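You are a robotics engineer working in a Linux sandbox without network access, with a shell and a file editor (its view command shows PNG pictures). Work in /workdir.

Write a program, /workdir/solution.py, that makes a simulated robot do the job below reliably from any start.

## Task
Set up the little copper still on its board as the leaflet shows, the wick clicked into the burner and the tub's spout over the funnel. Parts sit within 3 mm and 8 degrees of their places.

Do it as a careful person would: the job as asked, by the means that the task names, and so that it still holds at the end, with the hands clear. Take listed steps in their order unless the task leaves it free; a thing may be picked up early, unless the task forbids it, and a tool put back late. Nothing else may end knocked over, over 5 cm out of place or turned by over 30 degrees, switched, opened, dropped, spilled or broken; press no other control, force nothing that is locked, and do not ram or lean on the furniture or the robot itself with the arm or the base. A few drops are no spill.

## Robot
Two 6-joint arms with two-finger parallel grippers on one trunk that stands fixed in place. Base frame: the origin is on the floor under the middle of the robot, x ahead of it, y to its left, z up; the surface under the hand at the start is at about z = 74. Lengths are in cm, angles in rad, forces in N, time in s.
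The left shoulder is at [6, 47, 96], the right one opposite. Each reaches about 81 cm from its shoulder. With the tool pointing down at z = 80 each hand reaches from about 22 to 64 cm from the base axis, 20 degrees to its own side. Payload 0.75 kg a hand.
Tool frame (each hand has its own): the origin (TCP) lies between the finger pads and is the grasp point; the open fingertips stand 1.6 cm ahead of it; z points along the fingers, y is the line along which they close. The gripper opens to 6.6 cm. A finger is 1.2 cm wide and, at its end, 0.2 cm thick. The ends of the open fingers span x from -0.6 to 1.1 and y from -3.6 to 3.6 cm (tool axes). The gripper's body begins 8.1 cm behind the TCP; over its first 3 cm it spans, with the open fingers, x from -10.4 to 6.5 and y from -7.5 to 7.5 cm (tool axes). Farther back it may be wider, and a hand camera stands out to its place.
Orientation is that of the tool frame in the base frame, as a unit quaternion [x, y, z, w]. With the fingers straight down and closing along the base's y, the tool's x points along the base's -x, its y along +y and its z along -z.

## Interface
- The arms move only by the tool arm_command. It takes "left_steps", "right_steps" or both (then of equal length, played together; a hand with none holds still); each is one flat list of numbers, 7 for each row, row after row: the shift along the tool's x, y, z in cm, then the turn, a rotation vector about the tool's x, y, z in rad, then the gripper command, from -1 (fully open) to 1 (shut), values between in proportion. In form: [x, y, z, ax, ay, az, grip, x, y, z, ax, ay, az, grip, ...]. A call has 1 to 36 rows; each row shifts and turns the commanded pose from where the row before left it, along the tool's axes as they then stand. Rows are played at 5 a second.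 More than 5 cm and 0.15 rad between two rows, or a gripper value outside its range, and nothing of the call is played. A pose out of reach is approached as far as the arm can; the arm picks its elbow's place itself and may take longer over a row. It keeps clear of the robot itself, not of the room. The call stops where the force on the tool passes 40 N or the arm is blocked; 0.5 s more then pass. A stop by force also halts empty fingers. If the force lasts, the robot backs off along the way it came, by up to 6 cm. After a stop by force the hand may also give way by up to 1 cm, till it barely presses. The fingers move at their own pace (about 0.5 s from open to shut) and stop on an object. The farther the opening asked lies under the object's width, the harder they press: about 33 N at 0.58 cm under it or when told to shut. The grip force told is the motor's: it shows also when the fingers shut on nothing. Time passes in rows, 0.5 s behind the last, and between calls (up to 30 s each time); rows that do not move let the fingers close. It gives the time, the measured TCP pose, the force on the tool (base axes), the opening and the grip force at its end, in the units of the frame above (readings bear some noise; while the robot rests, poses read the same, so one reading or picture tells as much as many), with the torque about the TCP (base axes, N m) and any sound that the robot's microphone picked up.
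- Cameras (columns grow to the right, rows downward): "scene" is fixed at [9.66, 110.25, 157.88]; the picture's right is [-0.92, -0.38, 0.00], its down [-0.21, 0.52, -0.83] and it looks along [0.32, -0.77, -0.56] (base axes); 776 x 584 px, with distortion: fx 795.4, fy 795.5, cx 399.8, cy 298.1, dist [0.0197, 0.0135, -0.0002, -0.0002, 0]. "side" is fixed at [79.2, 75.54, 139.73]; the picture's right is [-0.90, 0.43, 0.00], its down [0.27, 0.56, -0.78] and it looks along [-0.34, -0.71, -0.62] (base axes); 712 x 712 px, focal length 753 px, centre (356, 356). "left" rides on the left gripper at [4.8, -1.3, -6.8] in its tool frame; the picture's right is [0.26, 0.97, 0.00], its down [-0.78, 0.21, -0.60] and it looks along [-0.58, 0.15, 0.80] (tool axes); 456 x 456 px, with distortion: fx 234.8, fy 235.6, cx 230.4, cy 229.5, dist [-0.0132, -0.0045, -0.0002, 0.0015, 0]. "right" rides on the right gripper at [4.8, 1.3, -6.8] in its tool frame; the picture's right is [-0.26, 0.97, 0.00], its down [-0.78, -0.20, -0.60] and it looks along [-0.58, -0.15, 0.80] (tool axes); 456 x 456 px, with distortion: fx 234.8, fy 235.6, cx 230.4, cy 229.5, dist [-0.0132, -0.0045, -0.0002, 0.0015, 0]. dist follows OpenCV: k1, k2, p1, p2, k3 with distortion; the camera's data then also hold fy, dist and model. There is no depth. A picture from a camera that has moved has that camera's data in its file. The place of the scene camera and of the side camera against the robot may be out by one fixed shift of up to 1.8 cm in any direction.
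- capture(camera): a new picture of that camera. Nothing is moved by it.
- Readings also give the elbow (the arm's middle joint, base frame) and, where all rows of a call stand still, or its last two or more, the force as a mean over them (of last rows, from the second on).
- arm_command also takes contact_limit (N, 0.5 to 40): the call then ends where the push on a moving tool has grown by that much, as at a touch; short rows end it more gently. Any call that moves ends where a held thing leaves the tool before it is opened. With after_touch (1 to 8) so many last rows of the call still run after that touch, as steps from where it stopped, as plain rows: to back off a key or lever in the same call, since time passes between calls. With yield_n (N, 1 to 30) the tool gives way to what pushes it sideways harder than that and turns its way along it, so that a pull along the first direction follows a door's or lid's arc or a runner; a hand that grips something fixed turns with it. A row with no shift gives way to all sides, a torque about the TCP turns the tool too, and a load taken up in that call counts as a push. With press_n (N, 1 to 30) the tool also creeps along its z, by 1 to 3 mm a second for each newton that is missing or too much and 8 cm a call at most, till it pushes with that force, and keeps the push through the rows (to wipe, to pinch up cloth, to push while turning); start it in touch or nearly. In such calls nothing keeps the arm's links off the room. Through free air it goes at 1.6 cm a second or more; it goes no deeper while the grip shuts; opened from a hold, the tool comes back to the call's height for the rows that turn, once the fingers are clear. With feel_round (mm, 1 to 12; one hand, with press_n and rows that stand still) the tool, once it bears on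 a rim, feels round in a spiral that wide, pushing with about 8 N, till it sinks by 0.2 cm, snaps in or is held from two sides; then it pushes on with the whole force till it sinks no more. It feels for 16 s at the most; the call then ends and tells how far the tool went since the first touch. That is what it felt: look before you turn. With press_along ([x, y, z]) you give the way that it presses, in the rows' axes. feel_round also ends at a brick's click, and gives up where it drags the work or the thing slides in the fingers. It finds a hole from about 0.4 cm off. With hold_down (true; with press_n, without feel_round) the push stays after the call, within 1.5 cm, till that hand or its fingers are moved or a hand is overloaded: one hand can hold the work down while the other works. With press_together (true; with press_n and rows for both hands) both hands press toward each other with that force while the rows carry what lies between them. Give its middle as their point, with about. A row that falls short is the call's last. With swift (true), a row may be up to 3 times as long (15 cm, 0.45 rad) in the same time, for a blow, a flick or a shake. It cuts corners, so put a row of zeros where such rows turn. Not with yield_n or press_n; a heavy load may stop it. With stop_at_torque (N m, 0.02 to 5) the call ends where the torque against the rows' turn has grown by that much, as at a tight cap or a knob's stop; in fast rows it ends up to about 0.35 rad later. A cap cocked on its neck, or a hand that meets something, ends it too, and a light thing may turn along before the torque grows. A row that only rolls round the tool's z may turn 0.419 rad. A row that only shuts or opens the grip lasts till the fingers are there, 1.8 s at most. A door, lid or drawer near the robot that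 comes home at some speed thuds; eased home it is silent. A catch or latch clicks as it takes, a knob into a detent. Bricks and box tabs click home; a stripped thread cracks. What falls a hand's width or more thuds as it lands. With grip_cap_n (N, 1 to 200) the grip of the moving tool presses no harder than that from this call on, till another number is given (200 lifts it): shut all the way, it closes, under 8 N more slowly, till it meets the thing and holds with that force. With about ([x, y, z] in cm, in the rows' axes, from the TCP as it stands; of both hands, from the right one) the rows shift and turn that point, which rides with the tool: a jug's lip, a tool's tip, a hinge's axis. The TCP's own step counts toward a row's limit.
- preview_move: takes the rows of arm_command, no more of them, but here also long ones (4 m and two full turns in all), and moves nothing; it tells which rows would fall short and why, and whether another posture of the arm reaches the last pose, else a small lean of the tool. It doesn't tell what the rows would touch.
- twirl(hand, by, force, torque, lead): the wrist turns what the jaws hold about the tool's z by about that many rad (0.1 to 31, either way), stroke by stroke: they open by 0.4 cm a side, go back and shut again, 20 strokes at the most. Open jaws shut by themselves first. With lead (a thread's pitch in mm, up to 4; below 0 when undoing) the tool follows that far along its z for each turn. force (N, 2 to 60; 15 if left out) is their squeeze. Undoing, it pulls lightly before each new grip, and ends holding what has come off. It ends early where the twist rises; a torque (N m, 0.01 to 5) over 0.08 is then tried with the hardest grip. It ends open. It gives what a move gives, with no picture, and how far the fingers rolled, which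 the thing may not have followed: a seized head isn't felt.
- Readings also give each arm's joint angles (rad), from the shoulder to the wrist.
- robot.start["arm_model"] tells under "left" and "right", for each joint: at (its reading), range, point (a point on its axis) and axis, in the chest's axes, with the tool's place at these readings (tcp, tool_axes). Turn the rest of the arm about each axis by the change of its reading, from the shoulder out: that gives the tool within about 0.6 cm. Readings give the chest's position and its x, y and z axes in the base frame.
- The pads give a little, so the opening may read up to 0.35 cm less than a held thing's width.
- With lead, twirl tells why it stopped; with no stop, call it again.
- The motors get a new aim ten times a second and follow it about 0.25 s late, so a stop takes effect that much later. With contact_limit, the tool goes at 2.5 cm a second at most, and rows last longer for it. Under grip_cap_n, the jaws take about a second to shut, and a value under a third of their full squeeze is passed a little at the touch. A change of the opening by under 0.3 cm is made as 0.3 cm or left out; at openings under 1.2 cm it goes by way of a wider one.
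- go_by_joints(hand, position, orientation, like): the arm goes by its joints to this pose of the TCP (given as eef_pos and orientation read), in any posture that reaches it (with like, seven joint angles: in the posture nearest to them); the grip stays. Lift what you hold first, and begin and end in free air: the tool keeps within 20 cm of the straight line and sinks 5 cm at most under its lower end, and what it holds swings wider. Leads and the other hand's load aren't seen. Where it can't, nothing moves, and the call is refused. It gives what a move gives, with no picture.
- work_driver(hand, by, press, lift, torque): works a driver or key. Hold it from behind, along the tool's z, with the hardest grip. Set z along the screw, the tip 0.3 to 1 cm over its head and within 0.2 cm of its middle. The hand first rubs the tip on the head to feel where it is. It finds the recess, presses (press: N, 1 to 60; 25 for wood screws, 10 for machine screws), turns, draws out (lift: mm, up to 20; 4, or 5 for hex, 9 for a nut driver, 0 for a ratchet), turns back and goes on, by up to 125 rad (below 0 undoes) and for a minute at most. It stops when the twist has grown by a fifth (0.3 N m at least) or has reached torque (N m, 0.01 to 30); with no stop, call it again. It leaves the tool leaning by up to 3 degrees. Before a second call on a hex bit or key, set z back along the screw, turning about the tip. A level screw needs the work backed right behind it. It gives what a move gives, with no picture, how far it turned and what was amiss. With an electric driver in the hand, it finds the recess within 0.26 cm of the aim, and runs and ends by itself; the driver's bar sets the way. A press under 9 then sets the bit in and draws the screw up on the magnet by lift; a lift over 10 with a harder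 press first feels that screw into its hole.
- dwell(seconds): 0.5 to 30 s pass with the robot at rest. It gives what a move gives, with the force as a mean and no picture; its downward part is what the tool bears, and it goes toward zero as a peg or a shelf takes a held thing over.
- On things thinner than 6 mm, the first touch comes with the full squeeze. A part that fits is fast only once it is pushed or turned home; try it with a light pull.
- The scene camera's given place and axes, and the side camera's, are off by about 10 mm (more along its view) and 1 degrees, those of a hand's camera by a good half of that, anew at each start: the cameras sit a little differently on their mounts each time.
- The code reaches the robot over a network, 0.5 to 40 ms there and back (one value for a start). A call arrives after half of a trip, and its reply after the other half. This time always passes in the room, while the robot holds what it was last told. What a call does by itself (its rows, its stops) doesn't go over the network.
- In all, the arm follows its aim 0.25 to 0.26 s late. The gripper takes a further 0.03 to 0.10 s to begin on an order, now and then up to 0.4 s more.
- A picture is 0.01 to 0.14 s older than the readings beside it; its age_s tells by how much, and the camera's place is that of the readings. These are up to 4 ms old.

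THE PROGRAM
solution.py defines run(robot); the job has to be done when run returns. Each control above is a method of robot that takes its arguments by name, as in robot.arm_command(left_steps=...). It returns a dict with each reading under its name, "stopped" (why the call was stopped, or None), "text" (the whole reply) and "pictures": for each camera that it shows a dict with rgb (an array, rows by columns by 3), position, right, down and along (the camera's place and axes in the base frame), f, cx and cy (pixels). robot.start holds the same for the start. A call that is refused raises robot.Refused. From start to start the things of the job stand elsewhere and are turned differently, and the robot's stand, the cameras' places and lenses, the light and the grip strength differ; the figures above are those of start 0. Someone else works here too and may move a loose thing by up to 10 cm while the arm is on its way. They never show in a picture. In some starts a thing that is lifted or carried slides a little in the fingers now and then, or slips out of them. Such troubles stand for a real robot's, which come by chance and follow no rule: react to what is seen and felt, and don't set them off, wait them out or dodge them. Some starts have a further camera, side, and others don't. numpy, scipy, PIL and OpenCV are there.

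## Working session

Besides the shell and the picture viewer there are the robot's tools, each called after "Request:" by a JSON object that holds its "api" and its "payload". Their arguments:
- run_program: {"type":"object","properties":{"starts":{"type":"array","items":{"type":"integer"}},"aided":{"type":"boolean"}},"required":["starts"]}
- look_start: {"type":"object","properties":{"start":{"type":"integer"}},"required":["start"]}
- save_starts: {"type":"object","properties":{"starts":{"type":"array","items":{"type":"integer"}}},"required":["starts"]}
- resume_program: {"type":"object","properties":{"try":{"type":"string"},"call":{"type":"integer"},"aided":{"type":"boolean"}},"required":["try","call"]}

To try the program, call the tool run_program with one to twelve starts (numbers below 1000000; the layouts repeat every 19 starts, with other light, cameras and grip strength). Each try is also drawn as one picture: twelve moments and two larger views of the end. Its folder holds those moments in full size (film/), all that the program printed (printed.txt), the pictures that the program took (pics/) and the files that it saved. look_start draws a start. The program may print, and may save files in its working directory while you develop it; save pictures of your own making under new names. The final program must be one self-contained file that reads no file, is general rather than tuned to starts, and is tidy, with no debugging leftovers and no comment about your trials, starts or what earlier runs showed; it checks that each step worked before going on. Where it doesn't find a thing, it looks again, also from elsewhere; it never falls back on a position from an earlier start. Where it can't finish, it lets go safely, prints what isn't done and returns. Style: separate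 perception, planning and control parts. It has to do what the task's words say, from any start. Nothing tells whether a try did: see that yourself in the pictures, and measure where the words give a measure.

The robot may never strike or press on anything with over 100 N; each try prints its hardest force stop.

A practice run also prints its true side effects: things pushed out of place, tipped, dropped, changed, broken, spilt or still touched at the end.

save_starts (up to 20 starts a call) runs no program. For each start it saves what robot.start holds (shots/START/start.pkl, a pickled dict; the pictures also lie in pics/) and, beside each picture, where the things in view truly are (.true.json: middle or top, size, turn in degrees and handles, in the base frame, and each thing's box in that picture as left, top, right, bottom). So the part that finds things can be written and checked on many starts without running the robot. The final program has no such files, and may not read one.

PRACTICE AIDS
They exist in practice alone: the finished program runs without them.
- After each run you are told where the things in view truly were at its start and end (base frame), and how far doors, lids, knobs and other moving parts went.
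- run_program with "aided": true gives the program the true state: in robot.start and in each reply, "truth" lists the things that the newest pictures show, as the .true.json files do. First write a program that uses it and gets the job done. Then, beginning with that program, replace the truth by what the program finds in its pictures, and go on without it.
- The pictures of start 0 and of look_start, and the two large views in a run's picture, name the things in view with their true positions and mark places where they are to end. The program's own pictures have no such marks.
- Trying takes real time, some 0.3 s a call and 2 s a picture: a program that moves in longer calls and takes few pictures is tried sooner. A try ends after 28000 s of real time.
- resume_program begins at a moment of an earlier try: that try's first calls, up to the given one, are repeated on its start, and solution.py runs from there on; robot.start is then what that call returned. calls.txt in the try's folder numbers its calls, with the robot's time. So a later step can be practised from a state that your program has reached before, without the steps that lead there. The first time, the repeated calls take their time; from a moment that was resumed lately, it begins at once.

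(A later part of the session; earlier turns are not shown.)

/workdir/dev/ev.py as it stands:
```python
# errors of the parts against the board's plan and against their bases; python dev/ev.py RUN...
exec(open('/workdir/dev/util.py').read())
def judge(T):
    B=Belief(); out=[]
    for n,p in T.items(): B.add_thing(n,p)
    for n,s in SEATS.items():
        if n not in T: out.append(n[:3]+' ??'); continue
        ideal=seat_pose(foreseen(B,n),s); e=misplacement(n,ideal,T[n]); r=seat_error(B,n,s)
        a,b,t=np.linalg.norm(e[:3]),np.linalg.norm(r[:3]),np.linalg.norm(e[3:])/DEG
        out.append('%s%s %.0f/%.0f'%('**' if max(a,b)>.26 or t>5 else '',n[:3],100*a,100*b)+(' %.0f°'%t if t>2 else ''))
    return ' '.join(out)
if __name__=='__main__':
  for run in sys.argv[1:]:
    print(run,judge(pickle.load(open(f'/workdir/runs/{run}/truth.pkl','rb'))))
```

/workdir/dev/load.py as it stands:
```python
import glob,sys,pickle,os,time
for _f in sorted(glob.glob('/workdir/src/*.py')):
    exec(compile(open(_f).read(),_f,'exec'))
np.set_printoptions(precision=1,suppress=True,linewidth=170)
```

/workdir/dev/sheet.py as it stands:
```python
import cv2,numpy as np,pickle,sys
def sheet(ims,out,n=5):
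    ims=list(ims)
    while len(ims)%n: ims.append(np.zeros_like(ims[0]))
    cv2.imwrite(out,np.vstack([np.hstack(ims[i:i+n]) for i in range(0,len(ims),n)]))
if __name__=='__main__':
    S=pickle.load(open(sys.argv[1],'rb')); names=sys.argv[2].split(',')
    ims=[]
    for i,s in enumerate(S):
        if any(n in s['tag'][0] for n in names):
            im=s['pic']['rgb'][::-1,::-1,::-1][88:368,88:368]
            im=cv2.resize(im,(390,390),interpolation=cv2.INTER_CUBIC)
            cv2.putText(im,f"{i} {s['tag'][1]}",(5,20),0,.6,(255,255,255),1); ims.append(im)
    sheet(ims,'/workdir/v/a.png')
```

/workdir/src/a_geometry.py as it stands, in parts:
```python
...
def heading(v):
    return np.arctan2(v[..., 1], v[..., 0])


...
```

Request:
{"api": "run_program", "payload": {"starts": [0,11,16,4], "aided": true}}

```text
start 0: the program ran to its end; ended at 1031 s after 1075 calls; force stops 0; side effects: none; picture: runs/037_start0/film.png
truly, at the start (base frame, cm): still board middle [53.0, 5.0, 75.5], turned -90.0 degrees; spirit burner middle [42.5, 47.9, 75.3], turned 29.0 degrees; iron trivet middle [45.8, 27.8, 77.1], turned -105.0 degrees; copper boiler middle [61.6, 29.0, 78.4], turned -88.0 degrees; mash sieve middle [66.6, 11.0, 75.6], turned -98.0 degrees; copper helmet middle [51.6, 43.9, 77.3], turned -105.0 degrees; oak pillar middle [64.6, -38.1, 78.3], turned 83.0 degrees; cooling tub middle [61.6, -27.6, 77.9], turned -1.0 degrees; copper coil middle [65.1, -7.6, 78.2], turned 12.0 degrees; swan neck pipe middle [35.2, -1.8, 79.5], turned -88.0 degrees; dial thermometer middle [39.6, 15.7, 75.7], turned 118.0 degrees; blue flask middle [62.5, -17.8, 76.8], turned 169.0 degrees; small funnel middle [44.1, -20.7, 75.5], turned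 142.0 degrees; wick plug middle [34.2, 31.1, 75.0], turned 54.0 degrees; pipe holder middle [35.1, 1.2, 76.5], turned -88.0 degrees
truly, at the end (base frame, cm): still board middle [53.0, 5.0, 75.5], turned -90.0 degrees; spirit burner middle [52.9, 13.0, 76.7], turned -72.0 degrees; iron trivet middle [53.0, 13.0, 78.5], turned -149.0 degrees; copper boiler middle [53.0, 13.0, 85.4], turned -107.0 degrees; mash sieve middle [53.0, 13.0, 89.9], turned -69.0 degrees; copper helmet middle [53.0, 12.9, 92.3], turned -174.0 degrees; oak pillar middle [53.0, 1.0, 79.6], turned 152.0 degrees; cooling tub middle [52.9, -1.1, 87.1], turned -91.0 degrees; copper coil middle [52.8, 1.0, 88.5], turned 27.0 degrees; swan neck pipe middle [52.9, 7.0, 96.0], turned -91.0 degrees; dial thermometer middle [53.0, 9.4, 100.6], turned 44.0 degrees; blue flask middle [52.9, -6.5, 78.2], turned -170.0 degrees; small funnel middle [52.9, -6.4, 81.4], turned -178.0 degrees; wick plug middle [52.9, 13.0, 78.4], turned 99.0 degrees
The still is set up.

start 11: the program ran to its end; ended at 919 s after 808 calls; force stops 0; side effects: trial dial on the floor; picture: runs/037_start11/film.png
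truly, at the start (base frame, cm): still board middle [48.8, 11.5, 75.5], turned -92.0 degrees; spirit burner middle [40.0, 64.8, 75.3], turned -32.0 degrees; iron trivet middle [44.9, 51.7, 77.1], turned 173.0 degrees; copper boiler middle [48.1, 36.8, 78.4], turned -97.0 degrees; mash sieve middle [62.8, 37.0, 75.6], turned -137.0 degrees; copper helmet middle [62.0, 14.0, 77.3], turned 40.0 degrees; oak pillar middle [61.2, -24.9, 78.3], turned 24.0 degrees; cooling tub middle [54.2, -10.6, 77.9], turned 9.0 degrees; copper coil middle [40.1, -8.5, 78.2], turned -91.0 degrees; swan neck pipe middle [29.4, 9.8, 79.5], turned -96.0 degrees; dial thermometer middle [29.9, 23.5, 76.5], turned -69.0 degrees; blue flask middle [36.1, -16.9, 76.8], turned 116.0 degrees; small funnel middle [35.6, -31.9, 75.5], turned -109.0 degrees; wick plug middle [36.7, 29.9, 75.0], turned 101.0 degrees; pipe holder middle [29.7, 12.9, 76.5], turned -96.0 degrees
truly, at the end (base frame, cm): still board middle [48.8, 11.5, 75.5], turned -92.0 degrees; spirit burner middle [48.9, 19.5, 76.7], turned -139.0 degrees; iron trivet middle [48.9, 19.5, 78.5], turned 89.0 degrees; copper boiler middle [49.0, 19.5, 85.4], turned -146.0 degrees; mash sieve middle [49.0, 19.5, 89.9], turned -152.0 degrees; copper helmet middle [49.0, 19.4, 92.3], turned 57.0 degrees; oak pillar middle [48.6, 7.5, 79.6], turned 85.0 degrees; cooling tub middle [48.6, 5.4, 87.1], turned -92.0 degrees; copper coil middle [48.6, 7.4, 88.5], turned -81.0 degrees; swan neck pipe middle [48.8, 13.5, 96.0], turned -92.0 degrees; dial thermometer middle [23.2, 88.1, 1.9], turned -97.0 degrees; blue flask middle [48.3, 0.0, 78.2], turned 53.0 degrees; small funnel middle [48.4, 0.1, 81.4], turned -176.0 degrees; wick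 plug middle [48.9, 19.5, 78.4], turned -143.0 degrees; pipe holder middle [31.8, 9.3, 76.5], turned -101.0 degrees
Trying again: the left arm stopped: stopped in row 8 (left hand): the held thing left the tool; the commanded pose is now the measured one
Trying again: the fingers did not close on the thermometer as they should
Trying again: no hand can bring the thermometer to its place
Trying again: no hand can bring the thermometer to its place
Trying again: no hand can bring the thermometer to its place
Trying again: no hand can bring the thermometer to its place
Trying again: no hand can bring the thermometer to its place
Trying again: no hand can bring the thermometer to its place
Trying again: no hand can bring the thermometer to its place
Not done: thermometer

start 16: the program ran to its end; ended at 1230 s after 1123 calls; force stops 0; side effects: none; picture: runs/037_start16/film.png
truly, at the start (base frame, cm): still board middle [56.6, 9.8, 75.5], turned 116.0 degrees; spirit burner middle [49.4, 48.5, 75.3], turned -119.0 degrees; iron trivet middle [35.4, 35.7, 77.1], turned -172.0 degrees; copper boiler middle [56.8, 35.4, 78.4], turned 86.0 degrees; mash sieve middle [41.2, 54.3, 75.6], turned 139.0 degrees; copper helmet middle [58.6, 55.5, 77.3], turned -107.0 degrees; oak pillar middle [54.5, -35.0, 78.3], turned -109.0 degrees; cooling tub middle [63.8, -17.0, 77.9], turned 111.0 degrees; copper coil middle [43.1, -30.6, 78.2], turned -119.0 degrees; swan neck pipe middle [37.8, 3.4, 79.5], turned -83.0 degrees; dial thermometer middle [38.6, 14.1, 76.5], turned 94.0 degrees; blue flask middle [45.1, -20.5, 76.8], turned -9.0 degrees; small funnel middle [47.8, -12.6, 75.5], turned 135.0 degrees; wick plug middle [68.3, 31.7, 75.0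], turned 155.0 degrees; pipe holder middle [37.4, 6.4, 76.5], turned -83.0 degrees
truly, at the end (base frame, cm): still board middle [56.4, 9.8, 75.5], turned 115.0 degrees; spirit burner middle [59.7, 2.5, 76.7], turned 146.0 degrees; iron trivet middle [59.6, 2.5, 78.5], turned 55.0 degrees; copper boiler middle [59.5, 2.6, 85.4], turned -13.0 degrees; mash sieve middle [59.6, 2.4, 89.9], turned -25.0 degrees; copper helmet middle [59.4, 2.5, 92.3], turned 119.0 degrees; oak pillar middle [54.7, 13.4, 79.6], turned -18.0 degrees; cooling tub middle [53.8, 15.3, 87.1], turned 114.0 degrees; copper coil middle [54.7, 13.4, 88.5], turned -1.0 degrees; swan neck pipe middle [57.1, 8.0, 96.0], turned 113.0 degrees; dial thermometer middle [58.0, 5.8, 100.6], turned 129.0 degrees; blue flask middle [51.5, 20.2, 78.2], turned 154.0 degrees; small funnel middle [51.6, 20.2, 81.4], turned -103.0 degrees; wick plug middle [59.7, 2.5, 78.4], turned 119.0 degrees; pipe holder middle [37.0, 6.7, 76.5], turned -83.0 degrees
Trying again: the wick is not where it was believed to be
The still is set up.

start 4: the program ran to its end; ended at 942 s after 900 calls; force stops 0; side effects: none; picture: runs/037_start4/film.png
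truly, at the start (base frame, cm): still board middle [52.6, 3.0, 75.5], turned -97.0 degrees; spirit burner middle [43.6, 51.6, 75.3], turned -84.0 degrees; iron trivet middle [43.2, 29.3, 77.1], turned -138.0 degrees; copper boiler middle [59.9, 41.0, 78.4], turned -91.0 degrees; mash sieve middle [34.8, 45.5, 75.6], turned -82.0 degrees; copper helmet middle [54.9, 53.7, 77.3], turned -59.0 degrees; oak pillar middle [55.8, -33.7, 78.3], turned -1.0 degrees; cooling tub middle [33.1, -27.0, 77.9], turned -58.0 degrees; copper coil middle [44.8, -19.2, 78.2], turned -87.0 degrees; swan neck pipe middle [28.6, 0.3, 79.5], turned -90.0 degrees; dial thermometer middle [53.1, 31.7, 75.7], turned 8.0 degrees; blue flask middle [49.0, -37.2, 76.8], turned -2.0 degrees; small funnel middle [36.3, 14.6, 75.5], turned -117.0 degrees; wick plug middle [30.3, 30.3, 75.0], turned -38.0 degrees; pipe holder middle [28.6, 3.4, 76.5], turned -90.0 degrees
truly, at the end (base frame, cm): still board middle [52.6, 3.0, 75.5], turned -97.0 degrees; spirit burner middle [53.6, 10.8, 76.7], turned -178.0 degrees; iron trivet middle [53.5, 10.9, 78.5], turned 163.0 degrees; copper boiler middle [53.6, 10.9, 85.4], turned -128.0 degrees; mash sieve middle [53.5, 10.8, 89.9], turned 168.0 degrees; copper helmet middle [53.5, 10.9, 92.3], turned -143.0 degrees; oak pillar middle [52.1, -1.0, 79.6], turned 63.0 degrees; cooling tub middle [52.0, -3.0, 87.1], turned -96.0 degrees; copper coil middle [52.2, -1.0, 88.5], turned -138.0 degrees; swan neck pipe middle [52.8, 4.9, 96.0], turned -96.0 degrees; dial thermometer middle [53.1, 7.3, 100.6], turned -82.0 degrees; blue flask middle [51.2, -8.5, 78.2], turned -13.0 degrees; small funnel middle [51.2, -8.4, 81.4], turned -131.0 degrees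; wick plug middle [53.6, 10.8, 78.4], turned 142.0 degrees
Trying again: the tub has slipped
The still is set up.
```

```bash
cd /workdir; cat dev/lg.sh; grep -n "STATE\|TROUBLE\|REPLY" runs/037_start11/log.txt | tail -30; n=$(grep -n "STATE.*thermometer" runs/037_start11/log.txt | head -1 | cut -d: -f1); tail -n +$n runs/037_start11/log.txt | cut -c1-200 | head -90
```

```text
# bash dev/lg.sh RUN_startK [from] : compact log
grep -v " L[0-9]" runs/$1/log.txt | grep -v "steer\|lower h\|opening\|park\|take_view\|STATE\|found \[.*\] 10 \|survey\| insert\| release" | cut -c1-${2:-170}
195: 317.0 c272  STATE 272 ['sieve']
225: 360.8 c317  STATE 317 ['sieve']
227: 360.8 c317  STATE 317 ['helmet']
259: 406.3 c366  STATE 366 ['helmet']
261: 406.3 c366  STATE 366 ['flask']
290: 447.7 c412  STATE 412 ['flask']
292: 447.7 c412  STATE 412 ['funnel']
325: 492.6 c467  STATE 467 ['funnel']
327: 492.6 c467  STATE 467 ['pillar']
357: 538.7 c511  STATE 511 ['pillar']
359: 538.7 c511  STATE 511 ['tub']
386: 572.6 c545  STATE 545 ['tub']
417: 625.6 c600  STATE 600 ['tub']
419: 625.6 c600  STATE 600 ['coil']
460: 685.6 c669  STATE 669 ['coil']
462: 685.6 c669  STATE 669 ['pipe']
491: 723.2 c716  STATE 716 ['pipe']
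493: 723.2 c716  STATE 716 ['thermometer']
502: 739.1 c731   REPLY arm_command stopped in row 8 (left hand): the held thing left the tool; the commanded pose is now the measured one []
503: 739.8 c732   TROUBLE in pick the left arm stopped: stopped in row 8 (left hand): the held thing left the tool; the commanded pose is now the measured one
504: 739.8 c732  STATE 732 ['thermometer']
522: 775.4 c757   REPLY arm_command None ['heard: thud']
525: 776.5 c758   TROUBLE in pick the fingers did not close on the thermometer as they should
526: 776.5 c758  STATE 758 ['thermometer']
552: 899.4 c807  STATE 807 ['thermometer']
553: 899.4 c807  STATE 807 ['thermometer']
554: 899.4 c807  STATE 807 ['thermometer']
555: 899.4 c807  STATE 807 ['thermometer']
556: 899.4 c807  STATE 807 ['thermometer']
557: 899.4 c807  STATE 807 ['thermometer']
 723.2 c716  STATE 716 ['thermometer']
 723.2 c716  pick thermometer col(left [29.91 23.35 78.62] lean20 b-96 rise9.7)
 727.0 c718   L225 l thermometer=89 moved [ 0.01 -0.01  0.  ] | boa95 boi96 tri89 pil91 hol92 w5.86
 728.3 c720   L226 l thermometer=89 moved [ 0.01 -0.01 -0.  ] | boa93 tri93 hol94 w5.86
 729.6 c722   L227 l thermometer=91 moved [ 0.02 -0.   -0.  ] | boa94 tri88 hol94 w5.86
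 732.0 c725   L228 l thermometer=95 moved [0.01 0.   0.  ] | boa94 tri92 hol93 w5.86
 733.5 c727   L229 l thermometer=93 moved [ 0.01 -0.    0.  ] | boa94 tri91 hol93 w5.86
 734.9 c729   L230 l thermometer=95 moved [0.01 0.   0.  ] | boa96 tri91 hol92 w5.86
 736.6 c730   opening 0.00 -> 3.63
 739.1 c731   REPLY arm_command stopped in row 8 (left hand): the held thing left the tool; the commanded pose is now the measured one []
 739.8 c732   TROUBLE in pick the left arm stopped: stopped in row 8 (left hand): the held thing left the tool; the commanded pose is now the measured one
 739.8 c732  STATE 732 ['thermometer']
 739.8 c733  L231 l thermometer=72 inhand [0.18 1.23 3.51] | boa95 tri93 hol61 w0.00
 739.8 c733  give_up thermometer
 741.4 c734  opening 1.20 -> 1.21
 742.7 c735  find_again thermometer
 742.7 c735   park right
 746.5 c736   take_view left [31.26 21.96 73.38] ['thermometer']
 748.2 c738   park right
 748.2 c738   take_view left [31.26 21.96 73.38] ['thermometer']
 752.5 c741   found ['thermometer'] 2 {'thermometer': (0.98, [29.3, 22.2, 74.2], 53, 35)} 4.7s
 752.5 c741  pick thermometer col(left [31.37 23.65 76.97] lean1 b34 rise10.3)
 766.0 c744   L232 l thermometer=90 moved [0.31 0.43 0.04] | boa97 hol94 w5.80
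 767.4 c746   L233 l thermometer=84 moved [0.04 0.02 0.02] | boa96 hol93 w5.80
 768.7 c748   L234 l thermometer=87 moved [0.04 0.04 0.01] | boa96 hol55 w5.80
 769.9 c750   L235 l thermometer=85 moved [0.03 0.02 0.02] | boa95 hol54 w5.80
 771.3 c752   L236 l thermometer=84 moved [0.02 0.01 0.02] | boa96 hol56 w5.80
 772.7 c754   L237 l thermometer=84 moved [0.02 0.01 0.02] | boa96 hol48 w5.89
 774.0 c756   L238 l thermometer=84 moved [0.02 0.01 0.02] | boa96 hol56 w5.83
 775.4 c757   REPLY arm_command None ['heard: thud']
 775.4 c757   opening 0.00 -> 0.00
 776.5 c758   opening 5.80 -> 5.77
 776.5 c758   TROUBLE in pick the fingers did not close on the thermometer as they should
 776.5 c758  STATE 758 ['thermometer']
 778.8 c759  find_again holder
 778.8 c759   park right
 778.8 c759   take_view left [29.68 12.5  74.02] ['holder']
 785.0 c761   park right
 785.0 c761   take_view left [29.68 12.5  74.02] ['holder']
 792.0 c764   found ['holder'] 2 {'holder': (1.12, [31.8, 8.9, 74.0], 0, -100)} 2.9s
 792.0 c764  find_again thermometer
 792.0 c764   park right
 792.0 c764   take_view left [29.8  22.76 74.37] ['thermometer']
 798.6 c766   park right
 798.6 c766   take_view left [29.8  22.76 74.37] ['thermometer']
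 802.0 c768   found ['thermometer'] 2 {} 9.6s
 802.0 c768   park right
 802.0 c768   take_view left [29.8  22.76 74.37] ['thermometer']
 813.8 c770   park right
 813.8 c770   take_view left [29.8  22.76 74.37] ['thermometer']
 818.8 c772   found ['thermometer'] 4 {} 17.3s
 818.8 c772   survey <<run_path>.Survey object at 0x7f7aac19b530> 4
 818.8 c772    park right
 850.5 c780    park left
 860.2 c789   found ['thermometer'] 8 {} 12.8s
 860.2 c789   survey <<run_path>.Survey object at 0x7f7aac19b530> 4
 860.2 c789    park right
 886.7 c798    park left
 899.4 c807   found ['thermometer'] 8 {'thermometer': (0.7, [68.6, 16.4, 74.0], 0, -99)} 14.4s
 899.4 c807  STATE 807 ['thermometer']
 899.4 c807  STATE 807 ['thermometer']
 899.4 c807  STATE 807 ['thermometer']
 899.4 c807  STATE 807 ['thermometer']
 899.4 c807  STATE 807 ['thermometer']
 899.4 c807  STATE 807 ['thermometer']
 899.4 c807  park left
 899.4 c807  park right
 919.0 c808  park left
 919.0 c808  park right
 919.0 c808  END real 1075 cpu 250
```

```bash
cd /workdir; grep -n -B14 -A30 "TROUBLE in pick" runs/037_start4/log.txt | cut -c1-180 | head -70; python dev/ev.py 037_start0 037_start11 037_start16 037_start4; tail -qn1 runs/037*/log.txt
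```

```text
367- 628.2 c598    settle pillar [-0.03 -0.02  0.01 -0.1   0.06 -0.  ]
368- 628.2 c598  STATE 598 ['pillar']
369- 628.2 c598  settle pillar [-0.03 -0.02 -0.   -0.   -0.   -0.  ]
370- 628.2 c598  STATE 598 ['tub']
371- 628.2 c598  pick tub col(right [ 29.45 -25.76  81.99] lean35 b102 rise10.5)
372- 632.5 c600   L168 r tub=94 moved [-0.   -0.05 -0.01] | fla89 fun92 pip89 coi78 w1.73
373- 633.9 c602   L169 r tub=92 moved [ 0.   -0.03 -0.  ] | hol96 pip89 fla88 fun87 coi79 w1.73
374- 635.0 c604   L170 r tub=88 moved [ 0.01 -0.02 -0.  ] | hol95 pip95 fla88 coi82 spo65 w1.73
375- 637.1 c607   L171 r tub=88 moved [ 0.01 -0.   -0.  ] | hol95 pip96 fla85 coi82 spo74 w1.73
376- 642.9 c613   L172 r tub=91 moved [ 0.01 -0.01 -0.  ] | hol95 pip95 fla85 coi83 spo72 w1.73
377- 644.2 c615   L173 r tub=88 moved [ 0.   -0.01 -0.  ] | hol95 pip96 coi83 spo70 w1.73
378- 645.0 c617   L174 r tub=88 moved [ 0.01 -0.01 -0.  ] | hol95 pip96 coi82 spo71 w1.73
379- 645.9 c618   opening 0.00 -> 0.32
380- 648.2 c620   L175 r tub=83 inhand [-0.29  0.13  0.15] | hol73 fla82 fun89 coi81 spo39 w0.32
381: 648.2 c620   TROUBLE in pick the tub has slipped
382- 648.2 c620  STATE 620 ['tub']
383- 648.2 c621  L176 r tub=83 inhand [-0.    0.01  0.01] | hol83 fla78 fun84 coi85 spo38 w0.32
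384- 648.2 c621  give_up tub
385- 659.1 c625   REPLY arm_command stopped in row 10 (right hand): the force on the tool changed by as much as was asked; the commanded pose now lies on the row's line, as far alo
386- 660.8 c627  opening 1.52 -> 1.51
387- 661.9 c628  find_again tub
388- 661.9 c628   park left
389- 666.8 c629   take_view right [ 40.15 -36.16  74.04] ['tub']
390- 668.0 c631   park left
391- 668.0 c631   take_view right [ 40.15 -36.16  74.04] ['tub']
392- 672.5 c633   found ['tub'] 2 {} 9.2s
393- 672.5 c633   park left
394- 672.5 c633   take_view right [ 40.32 -35.99  73.99] ['tub']
395- 683.7 c635   park left
396- 683.7 c635   take_view right [ 40.32 -35.99  73.99] ['tub']
397- 687.5 c637   found ['tub'] 4 {'tub': (1.08, [40.3, -36.0, 74.0], 0, 6)} 16.4s
398- 687.5 c637  pick tub col(right [ 42.76 -33.62  82.01] lean35 b136 rise10.5)
399- 706.2 c639   L177 r tub=95 moved [-0.01 -0.02  0.  ] | fla89 fun91 coi91 w1.69
400- 707.5 c641   L178 r tub=96 moved [ 0.02 -0.08  0.  ] | fla94 fun91 coi92 w1.69
401- 708.6 c643   L179 r tub=90 moved [0.   0.01 0.  ] | fla92 coi88 w1.69
402- 709.8 c645   L180 r tub=91 moved [ 0.01 -0.01  0.  ] | fla94 coi91 spo74 w1.69
403- 712.2 c648   L181 r tub=91 moved [ 0.01 -0.01  0.  ] | fla95 coi89 spo73 w1.69
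404- 717.9 c654   L182 r tub=91 moved [-0.   -0.01  0.  ] | fla95 coi89 spo75 w1.69
405- 718.9 c656   L183 r tub=91 moved [-0.   -0.01  0.  ] | fla92 coi90 spo79 w1.69
406- 719.7 c657   opening 0.00 -> 0.36
407- 722.0 c659   L184 r tub=90 inhand [-0.21 -0.18  0.17] | fla90 fun91 coi89 spo74 w0.36
408- 723.6 c660  place tub seat(pillar )
409- 728.9 c661   take_view left [53.08 -0.67 83.9 ] ['tub', 'pillar']
410- 733.1 c664   L185 lr pillar=93 moved [-0.02  0.01 -0.  ] | hol94 tub97 spo83 coi91 boa94 boi95 tri80 hel78 fla96 fun98 w0.36
411- 733.1 c666   L186 lr tub=97 inhand [ 0.   -0.01  0.  ] | boa94 boi96 tri80 pil93 hel81 fla97 fun95 hol89 coi96 spo83 w0.36
037_start0 bur 10/10 wic 12/7 tri 0/0 boi 0/0 sie 0/0 hel 10/10 fla 10/10 fun 17/14 pil 0/0 tub 6/6 coi 20/14 pip 10/5 the 2/6
037_start11 bur 18/18 wic 19/7 tri 18/18 boi 8/10 sie 8/0 hel 12/10 fla 10/10 fun 14/17 pil 6/6 tub 1/7 coi 12/12 pip 7/10 **the 3267/3262
037_start16 bur 9/9 wic 12/7 tri 19/19 **boi 29/14 sie 23/22 **hel 38/14 fla 5/5 fun 12/14 pil 3/3 tub 7/5 coi 3/5 pip 15/7 2° **the 26/4
037_start4 bur 14/14 wic 16/7 tri 9/9 boi 5/10 sie 16/14 hel 9/10 fla 9/9 fun 10/14 pil 3/3 tub 12/15 coi 9/9 pip 10/7 the 8/5
1031.3 c1075  END real 1192 cpu 209
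 919.0 c808  END real 1075 cpu 250
1230.3 c1123  END real 1359 cpu 268
 941.5 c900  END real 1107 cpu 219
```

View /workdir/runs/037_start11/film.png

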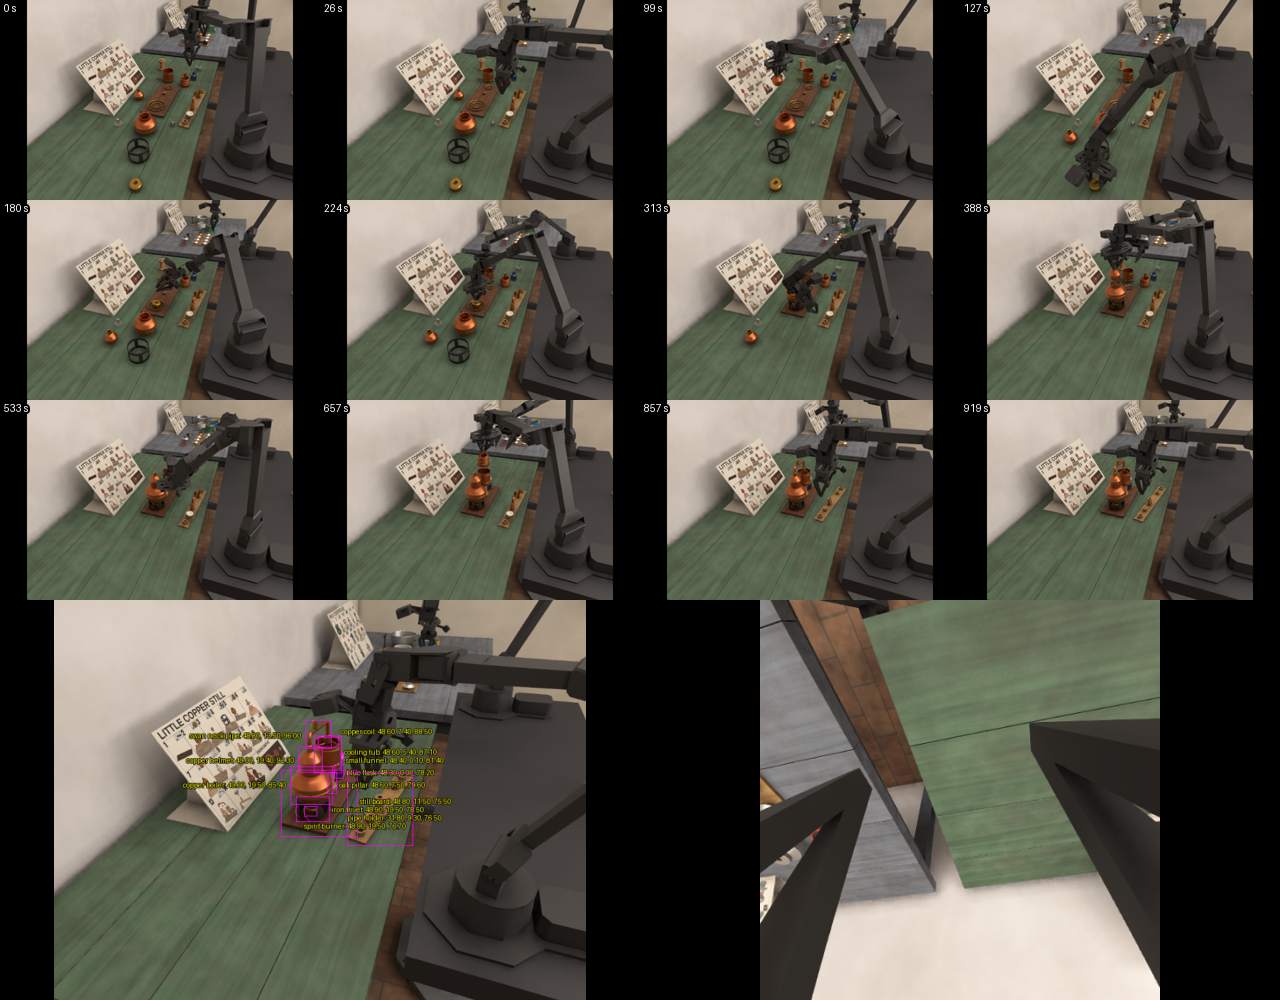

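```bash
cd /workdir; python dev/see.py 037_start11 230 231 232 234 236 237 238 half=150 n=4 raw=2; sed -n 730,760p runs/037_start11/calls.txt | cut -c1-150
```

```text
730 736.6 s arm_command
731 739.1 s arm_command
732 739.8 s go_by_joints
733 739.9 s capture
734 741.4 s arm_command
735 742.7 s arm_command
736 746.5 s arm_command
737 748.2 s arm_command
738 748.3 s capture
739 749.2 s arm_command
740 752.5 s arm_command
741 752.6 s capture
742 765.2 s arm_command
743 766.0 s arm_command
744 766.0 s capture
745 767.4 s arm_command
746 767.4 s capture
747 768.7 s arm_command
748 768.7 s capture
749 769.9 s arm_command
750 769.9 s capture
751 771.3 s arm_command
752 771.3 s capture
753 772.7 s arm_command
754 772.7 s capture
755 774.0 s arm_command
756 774.0 s capture
757 775.4 s arm_command
758 776.5 s arm_command
759 778.8 s arm_command
760 785.0 s arm_command
```

View /workdir/v/a.png

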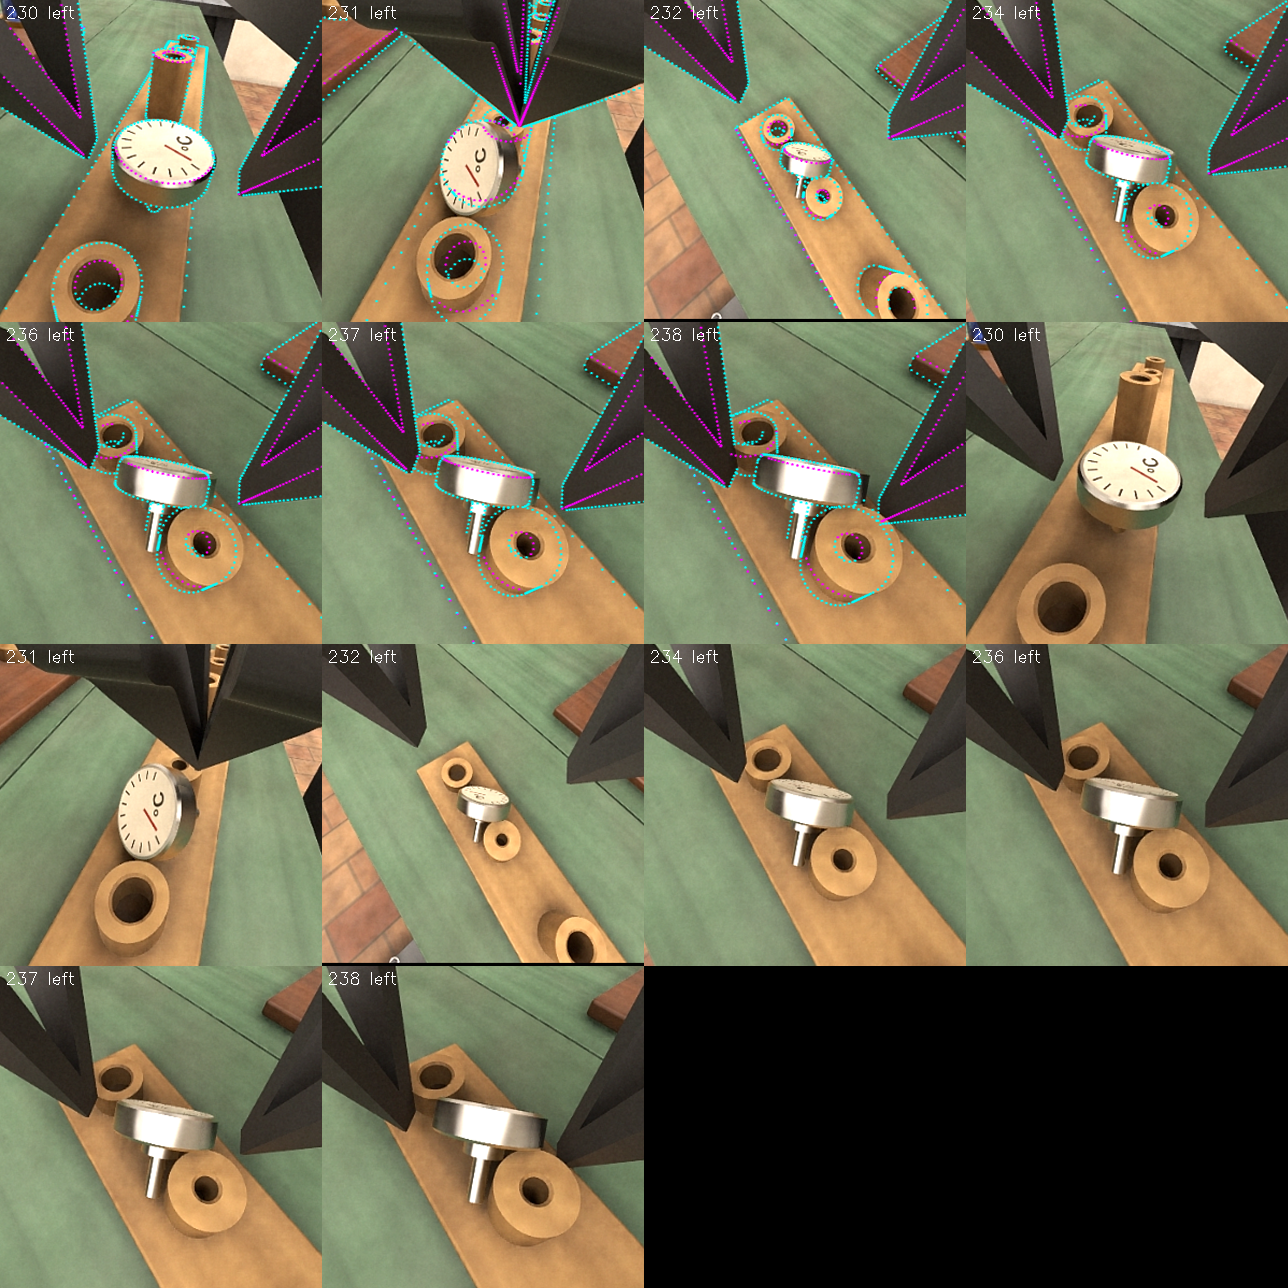

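```bash
cd /workdir; cat src/g_finder.py
```

```text
# =====================================================================================
# Perception: finding a thing whose pose is unknown, first by its colours, then by its edges
# =====================================================================================


class Sought:
    """A thing with whatever rides on it, and about a hundred spots on it with their paints."""

    def __init__(self, belief, name):
        self.names = [name] + [other for other in belief.things() if other != name and belief.root(other) == name]
        self.shape = list(SHAPES[name])
        for rider in self.names[1:]:
            self.shape += placed(SHAPES[rider], inverse(belief.pose(name)) @ belief.pose(rider))
        spacings = np.array([0.3 + solid.reach / 20 for solid in self.shape])
        skins = [skin_of([solid], spacing) for solid, spacing in zip(self.shape, spacings)]
        areas = [len(skin) for skin in skins] * spacings ** 2
        dice = np.random.default_rng(0)
        spots = [(point, solid.paint) for solid, skin, share in zip(self.shape, skins, areas / areas.sum())
                 for point in dice.permutation(skin)[:int(min(7, 50 / len(skins)) + 80 * share)]]
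        self.spots, self.paints = (np.array(column) for column in zip(*spots))
        self.middle = self.spots.mean(0)
        self.extent = np.linalg.norm(self.spots - self.middle, axis=1).mean()


@cache
def resting_poses(name):
    """The ways in which a part may stand or lie on the table: one for each side of its profile's hull."""
    hull = ConvexHull(skin_of(SHAPES[name], 0.2)[:, 1:].round(1))
    long = np.linalg.norm(np.diff(hull.points[hull.simplices], axis=1), axis=-1)[:, 0] > 0.7
    tilts = wrap(-np.pi / 2 - heading(hull.equations[long]))
    return on_table(name, rot_about(0, thinned((tilts if name in KEYED else np.abs(tilts))[:, None], 0.2)[:, 0]))


def on_table(name, turns):
    return pose(np.outer(TABLE - (skin_of(SHAPES[name], 0.3) @ turns[:, 2].T).min(0), UP), turns)


class Clues:
    """What a picture's colours show that the known things do not explain."""

    def __init__(self, belief, picture, sought):
        belief.recall(picture)
        self.picture, self.sought, self.view = picture, sought, belief.pose((picture.side, "camera"))
        solids = [(solid, place @ solid.place) for name, (shape, place) in belief.bodies().items()
                  if name != (picture.side, "palm") for solid in shape]
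        eye, (columns, rows) = self.view[:3, 3], picture.size // 4
        rays = picture.rays(self.view, grid(np.arange(rows), np.arange(columns))[:, ::-1] * 4 + 1.5)
        depth, which = cast(solids, eye, rays)
        ground = (eye + rays * (eye[2] - TABLE) / np.maximum(-rays[:, 2:], 1e-3))[:, :2]
        outside = ((ground < TABLE_SPAN[0]) | (ground > TABLE_SPAN[1])).any(1)
        depth[outside & ~picture.table_top[::2, ::2].ravel()] = 0

        def widened(values):
            wide = cv2.dilate(values.reshape(rows, columns).astype(np.float32), np.ones((3, 3)))
            return cv2.resize(wide, picture.tints.shape[1::-1], interpolation=cv2.INTER_NEAREST)

        self.depth = -widened(-np.minimum(depth, 1e3))
        shown = np.array([solid.paint for solid, _ in solids] + ["table"])[which]
        explained = np.maximum(picture.paints["table"], np.max(list(picture.paints.values()), axis=0) - 4)
        for paint in set(shown):
            explained = np.maximum(explained, np.where(widened(shown == paint), picture.paints[paint], -9))
        kinds, self.kind = np.unique(sought.paints, return_inverse=True)
        gains = [cv2.GaussianBlur(np.clip((picture.paints[paint] - explained) / 3, -1, 1), (0, 0), 0.6) for paint in kinds]
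        self.main = gains[self.kind[0]]
        gains = [gain if paint == "table" else np.maximum(gain, np.minimum(self.main, 0.4))
                 for gain, paint in zip(gains, kinds)]
        window = (int(2.2 * sought.extent * picture.focal[0] / (eye[2] - TABLE)) | 1,) * 2
        self.gains = np.array([gain - gain.clip(0) * cv2.blur(gain.clip(0), window) for gain in gains])

    def guesses(self, rests, count, dice):
        """Poses that put some spot of the thing onto a pixel of its main paint."""
        pixels = np.argwhere((self.gains[self.kind[0]] > 0.3) & (self.depth > 8))[:, ::-1] * 2 + 0.5
        if not len(pixels):
            return np.zeros((0, 4, 4))
        rays = self.picture.rays(self.view, dice.choice(pixels, count))
        poses = pose(rotation=rot_z(dice.uniform(0, 2 * np.pi, count))) @ dice.choice(rests, count)
        spots = apply(poses, dice.choice(self.sought.spots, (count, 1)))[:, 0]
        return shifted(poses, self.view[:3, 3] + rays * (spots[:, 2:] - self.view[2, 3]) / rays[:, 2:] - spots)

    def weigh(self, poses):
        """For each pose: the mean gain of the thing's spots, and the share of them in plain view."""
        points = apply(poses, self.sought.spots)
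        pixels = self.picture.project(self.view, points)
        x, y = np.moveaxis(np.clip(pixels, 0, self.picture.size - 1).astype(int) // 2, -1, 0)
        plain = self.picture.holds(pixels) & (np.linalg.norm(points - self.view[:3, 3], axis=-1) < self.depth[y, x] + 1)
        return np.array([(self.gains[self.kind, y, x] * plain).mean(-1), plain.mean(-1)])

    def spill(self, place):
        """The share of the thing's outline beyond which its paint goes on."""
        outline = Outline(self.picture, self.view, {None: (self.sought.shape, place)}, [None])
        pixels = outline.pixels + 2.9 * outline.normals
        if not len(pixels):
            return 0.0
        solids = [(solid, place @ solid.place) for solid in self.sought.shape]
        x, y = pixels.T.astype(int) // 2
        counted = (cast(solids, self.view[:3, 3], self.picture.rays(self.view, pixels))[1] < 0) & (self.depth[y, x] > 8)
        return (self.main[y, x] > 0.3)[counted].sum() / (counted.sum() + 3)


@dataclass
class Find:
    """A pose that was checked against the pictures, and the belief that follows if it is taken."""
    mark: float
    place: np.ndarray
    spread: tuple
    belief: Belief
    spout_seen: bool


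class Finder:
    """Looks for one thing in some pictures; with nearby, only around the place where it was last seen."""

    STANDING = (0.8, 0.8, 0.01, 0.002, 0.002, 0.1)
    LYING = (0.5, 0.5, 0.03, 0.015, 0.015, 0.3)
    LOOSE = (0.5, 0.5, 0.5, 0.3, 0.3, 0.3)
    HINTED = (0.3, 0.3, 0.1, 0.03, 0.03, 0.05)

    def __init__(self, belief, pictures, name, nearby=False):
        self.name, self.pictures, self.sought, self.nearby = name, pictures, Sought(belief, name), nearby
        self.belief, self.dice = belief, np.random.default_rng(0)
        self.clues = self._clues(belief, [])

    def _clues(self, belief, known):
        belief = belief.branch()
        belief.shape.update({name: [] for name in self.sought.names} | {self.name: known})
        if self.name not in belief.value:
            belief.forget(self.name)
        return [Clues(belief, picture, self.sought) for picture in self.pictures]

    def _fill(self, poses):
        gain, plain = sum(clues.weigh(poses) for clues in self.clues)
        return gain / (plain + 0.5)

    def _distinct(self, poses, spacing, count):
        """The best of the poses that lie at least spacing apart."""
        fills = self._fill(poses)
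        poses = poses[np.argsort(-fills)[:(fills > -0.1).sum()]]
        centres = apply(poses, self.sought.middle[None])[:, 0]
        return poses[np.isin(centres[:, 0], thinned(centres, spacing)[:count, 0])][:count]

    def finds(self, rests, spread, count=5):
        """The few poses that suit the colours best, each checked."""
        poses = np.vstack([clues.guesses(rests, 2400 // len(self.clues), self.dice) for clues in self.clues])
        possible = ((poses[:, :2, 3] > (23, -64)) & (poses[:, :2, 3] < (76, 74))).all(1)
        if self.name != "leaflet" and "leaflet" in self.belief.shape:
            across, behind, _ = apply(inverse(self.belief.pose("leaflet")), poses[:, :3, 3]).T
            possible &= (behind < -1.5) | (np.abs(across) > 26)
        if self.nearby:
            possible &= np.linalg.norm(poses[:, :2, 3] - self.belief.pose(self.name)[:2, 3], axis=1) < 14
        best = self._distinct(poses[possible], 1.5, 2 * count)
        if not len(best):
            return []
        free, size, middle = spread == self.LOOSE, self.sought.extent, self.sought.middle
        for scale in np.geomspace(0.3 * size, 0.15, 6):
            steps = self.dice.normal(size=(len(best), 40, 6)) * scale * [1, 1, free, free / size, free / size, 1 / size]
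            steps[:, :8] = np.outer(np.arange(8) * np.pi / 4, np.eye(6)[5])
            trials = nudged((best @ pose(middle)).repeat(40, 0), steps.reshape(-1, 6)) @ pose(-middle)
            best = trials.reshape(-1, 40, 4, 4)[np.arange(len(best)), self._fill(trials).reshape(-1, 40).argmax(1)]
        return [self.check(place, spread) for place in self._distinct(best, 1.0, count)]

    def check(self, place, spread):
        """Fits a pose to the edges in the clearest pictures."""
        belief = self.belief.branch()
        belief.add_thing(self.name, place, spread)
        plain = np.array([clues.weigh(place[None])[1, 0] for clues in self.clues])
        marks, weights, spout_seen = [0.0], [4], False
        for index in np.argsort(-plain)[:min(4, (plain > 0.2).sum())]:
            clues = self.clues[index]
            belief.recall(clues.picture)
            fit = Fit(belief, clues.picture, self.sought.names)
            fit.commit()
            spout_seen |= fit.scores.get("spout", 0) > 0.8
            seen = clues.view @ inverse(belief.pose((clues.picture.side, "camera"))) @ belief.pose(self.name)
            gain, share = clues.weigh(seen[None])[:, 0]
            if fit.scores:
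                marks.append(np.mean(list(fit.scores.values())) + 0.3 * gain / (share + 0.01) - 0.5 * clues.spill(seen))
                weights.append(share * min(fit.outline.contour.sum(), 50))
        place = belief.pose(self.name)
        oddness = 0.05 * (spread == self.LOOSE) + 0.06 * (self.name != "wick" and not upright(place))
        return Find(np.average(marks, weights=weights) - oddness, place, spread, belief, spout_seen)

    def attitudes(self, middle):
        """Checks every way of lying with the thing's middle at a point, on the table or on something low."""
        rests = resting_poses(self.name)
        poses = [pose(rotation=rot_z(turn)) @ rest for rest in rests
                 for turn in np.arange(0, 6.2, 0.63 if abs(rest[2, 2]) < 0.98 else 7)]
        shifts = middle - apply(np.array(poses), self.sought.middle[None])[:, 0]
        finds = [self.check(shifted(place, shift * (1, 1, 0)), self.LYING) for place, shift in zip(poses, shifts)]
        finds += [self.check(shifted(place, shift), self.LOOSE) for place, shift in zip(poses, shifts) if shift[2] > 0.4]
        best = max(finds, key=lambda other: other.mark)
        return [best, self.check(best.place, self.LOOSE)]

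    def all_finds(self, hints, tipped):
        """Standing anywhere, at the hinted poses and, if it may have tipped, lying anywhere."""
        finds = self.finds(pose(TABLE * UP)[None], self.STANDING) + [self.check(place, self.HINTED) for place in hints]
        if self.name == "wick" or (tipped and self.name in SEATS):
            anyhow = on_table(self.name, Rotation.random(200, random_state=0).as_matrix())
            finds += self.finds(resting_poses(self.name), self.LYING, 3)
            finds += self.finds(shifted(anyhow, np.outer(np.linspace(0, 1.5, 200), UP)), self.LOOSE, 3)
            finds.sort(key=lambda find: -find.mark)
            middles = apply(np.array([find.place for find in finds]).reshape(-1, 4, 4), self.sought.middle[None])[:, 0]
            for middle in thinned(middles, 2 + self.sought.extent)[:2] if finds else ():
                finds += self.attitudes(middle)
        return finds

    def best_turn(self, find):
        """With the thing's main solid taken as known, its other solids tell how it is turned."""
        middle = pose(apply(find.place, self.sought.shape[0].middle))
        poses = middle @ pose(rotation=rot_z(np.arange(0, 360, 3) * DEG)) @ inverse(middle) @ find.place
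        gain, plain = sum(clues.weigh(poses) for clues in self._clues(find.belief, self.sought.shape[:1]))
        fills = gain / (plain.max() + 0.5)
        peaks = fills - np.median([np.roll(fills, shift) for shift in range(-7, 8)], axis=0)
        finds = {index: self.check(poses[index], find.spread) for index in {0, 60, fills.argmax(), peaks.argmax()}}
        return finds[max(finds, key=lambda index: finds[index].mark + fills[index] + 0.3 * finds[index].spout_seen)]


def find_things(belief, pictures, hints, tipped=False, nearby=False):
    """Finds things that look alike, each in a place of its own, and tells the belief; returns their marks.

    hints lists the things, each with the poses at which it is likely to be. The tub counts only with its spout.
    """
    names = list(hints)
    finders = [Finder(belief, pictures, name, nearby) for name in names]
    choices = [finder.all_finds(hints[finder.name], tipped) for finder in finders]
    spots = [[pose((*find.place[:2, 3], TABLE)) for find in finds if find.mark > 0.85] for finds in choices]
    for index, (finder, finds) in enumerate(zip(finders, choices)):
        finds += [finder.check(spot, Finder.STANDING) for spot in sum(spots[:index] + spots[index + 1:], [])]
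        choices[index] = sorted([find for find in finds if find.mark > 0.4], key=lambda find: -find.mark)[:12] + [None]

    def worth(choice):
        finds = [find for find in choice if find]
        return sum(find.mark for find in finds) - sum(np.linalg.norm(a.place[:3, 3] - b.place[:3, 3]) < 3
                                                      for a, b in combinations(finds, 2))

    marks = {}
    for name, find in zip(names, max(product(*choices), key=worth)):
        find = find and Finder(belief, pictures, name).best_turn(find)
        if find and find.mark > 0.7:
            belief.adopt(find.belief)
            if name != "tub" or find.spout_seen:
                marks[name] = find.mark
    return marks
```

```bash
cd /workdir; cat > dev/hist.py <<'F'
import sys,pickle,glob,numpy as np
run=sys.argv[1]; names=sys.argv[2:]; last={}
exec(open('/workdir/dev/util.py').read())
for f in sorted(glob.glob(f'/workdir/runs/{run}/looks/*.pkl')):
    d=pickle.load(open(f,'rb')); T=d[-1]; out=''
    for n in names:
        if n in T and d[4].get(n) not in SIDES:
            v=(*T[n][:3,3].round(1).tolist(),round(heading(T[n][:3,0])/DEG))
            if v!=last.get(n): out+=' %s%s'%(n,v); last[n]=v
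    if out: print(f[-7:-4],d[2][:1],out)
F
python dev/hist.py 037_start16 board trivet boiler helmet coil tub | cut -c1-200
```

```text
(no output)
```

```bash
cd /workdir; ls runs/037_start16/looks | head -3; python - <<'F'
import pickle
exec(open('/workdir/dev/util.py').read())
d=pickle.load(open('runs/037_start16/looks/200.pkl','rb')); print(len(d), d[2], list(d[-1]))
F
cat dev/util.py dev/ev.py
```

```text
001.pkl
002.pkl
003.pkl
6 ['pillar'] ['board', 'burner', 'trivet', 'boiler', 'sieve', 'helmet', 'pillar', 'tub', 'coil', 'pipe', 'thermometer', 'flask', 'funnel', 'wick', 'holder', 'leaflet']
exec(open('/workdir/dev/load.py').read())
sys.path.insert(0,'/workdir/dev')
from sheet import sheet
SHORT={'plug':'wick'}
def truth_poses(T):
    out={}
    for t in T:
        n=t['name'].split()[-1]; n=SHORT.get(n,n)
        if n not in SHAPES: continue
        c=np.array(t['centre']); R=rot_z(t['yaw']*DEG); p=np.r_[c[:2],t['foot_top_z'][0]]
        if n=='tub': p=p-2.1*R[:,0]
        if n=='leaflet': p=p-9.65*R[:,1]; p[2]=74
        if n=='wick' and t['tilt']: R=R@rot_y(-t['tilt']*DEG); p=c-1.3*R[:,2]
        out[n]=pose(p,R)
    return out
def draw(pic,o,centre=None,half=228,zoom=1.4,gain=1.,r=12):
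    im=cv2.convertScaleAbs(pic.rgb[...,::-1].copy(),alpha=gain)
    if centre is None: centre=pic.size/2
    M=np.array([[-zoom,0,zoom*(half+centre[0])],[0,-zoom,zoom*(half+centre[1])]],float)
    im=cv2.warpAffine(im,M,(int(2*half*zoom),)*2,flags=cv2.INTER_CUBIC)
    if o is not None:
      for p,c in zip(o.pixels,o.contour):
        q=M[:,:2]@p+M[:,2]
        if (q>-5).all() and (q<2*half*zoom+5).all(): cv2.circle(im,tuple((q*16).astype(int).tolist()),r,(255,255,0) if c else (255,0,255),-1,cv2.LINE_AA,4)
    return im
def overlay(B,pic,names=None,**k):
    bodies={n:b for n,b in B.bodies().items() if n!=(pic.side,'palm')}
    return draw(pic,Outline(pic,B.pose((pic.side,'camera')),bodies,names or list(B.shape)),**k)
def jr(r,h): return np.array(r[h+'_joint angles'])[[0,1,3,4,5,6]]
def load_survey(path):
    D=pickle.load(open(path,'rb')); st=D['start']; B=Belief(); M={}
    for h in SIDES:
        M[h]=inverse(Linkage.nominal(h).tool(jr(st,h)))@Picture(h,st['pictures'][h]).told; B.add_arm(h,jr(st,h),M[h]); B.move_arm(h,jr(st,h),6.6)
    for s in D['shots']:
        h=s['side']; s['P']=Picture(h,s['pic']); s['joints'][h]=Linkage.nominal(h).solve(s['P'].told@inverse(M[h]))
    def at(s):
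        for h in SIDES: B.move_arm(h,s['joints'][h],s['width'][h])
    for s in D['shots'][1:]+D['shots'][:1]:
        at(s); h=s['side']; f=Fit(B,s['P'],[(h,1),(h,-1)])
        if min(f.scores.values())>.85: f.commit()
    T={}
    for s in [st]+D['shots']: T.update(truth_poses(s['truth']))
    return D,B,at,T
def prep(k):
    D,B,at,T=load_survey(f'/workdir/runs/016_start{k}/survey.pkl'); pics=[]
    for s in D['shots']: s['P'].arms={h:(s['joints'][h],s['width'][h]) for h in SIDES}; pics.append(s['P'])
    return B,pics,T
import json
class U(pickle.Unpickler):
    def find_class(s,m,n): return globals()[n] if n in globals() and not m.startswith(('numpy','scipy')) else super().find_class(m,n)
def load_state(path):
    S=U(open('/workdir/runs/'+path,'rb')).load(); B=Belief(); B.__dict__=S['B']
    B.shape={n:SHAPES[n] if n in SHAPES else FINGERS[n[1]] for n in B.shape}
    return B,S
def load_pic(run,tag,B,S,width=6.6,other=None):
    d=json.load(open(f'/workdir/runs/{run}/pics/{tag}.json')); d['rgb']=cv2.imread(f'/workdir/runs/{run}/pics/{tag}.png')[...,::-1].copy()
    h=tag.split('_')[1]; p=Picture(h,d); o=other_side(h)
    p.arms={h:(Linkage.nominal(h).solve(p.told@inverse(S['mounts'][h])),width),o:(B.joints[o] if other is None else other,6.6)}
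    return p
def load_pics(run,tags,B,S):
    pics=[]
    for t in tags:
        best=None
        for w in (1.,3.5,6.6):
            o=other_side(t.split('_')[1]); L=Linkage.nominal(o)
            p=load_pic(run,t,B,S,w,L.solve(pose((30,-40*L.sign,103),tool_axes(0,.1)))); b=B.branch(); b.recall(p)
            sc=sum(Fit(b,p,[(p.side,1),(p.side,-1)]).scores.values())
            if best is None or sc>best[0]: best=(sc,p)
        pics.append(best[1])
    return pics
def survey_tags(run): return sorted(f[:-4] for f in os.listdir(f'/workdir/runs/{run}/pics') if f.endswith('.png') and not f.startswith('000'))[:10]
# errors of the parts against the board's plan and against their bases; python dev/ev.py RUN...
exec(open('/workdir/dev/util.py').read())
def judge(T):
    B=Belief(); out=[]
    for n,p in T.items(): B.add_thing(n,p)
    for n,s in SEATS.items():
        if n not in T: out.append(n[:3]+' ??'); continue
        ideal=seat_pose(foreseen(B,n),s); e=misplacement(n,ideal,T[n]); r=seat_error(B,n,s)
        a,b,t=np.linalg.norm(e[:3]),np.linalg.norm(r[:3]),np.linalg.norm(e[3:])/DEG
        out.append('%s%s %.0f/%.0f'%('**' if max(a,b)>.26 or t>5 else '',n[:3],100*a,100*b)+(' %.0f°'%t if t>2 else ''))
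    return ' '.join(out)
if __name__=='__main__':
  for run in sys.argv[1:]:
    print(run,judge(pickle.load(open(f'/workdir/runs/{run}/truth.pkl','rb'))))
```

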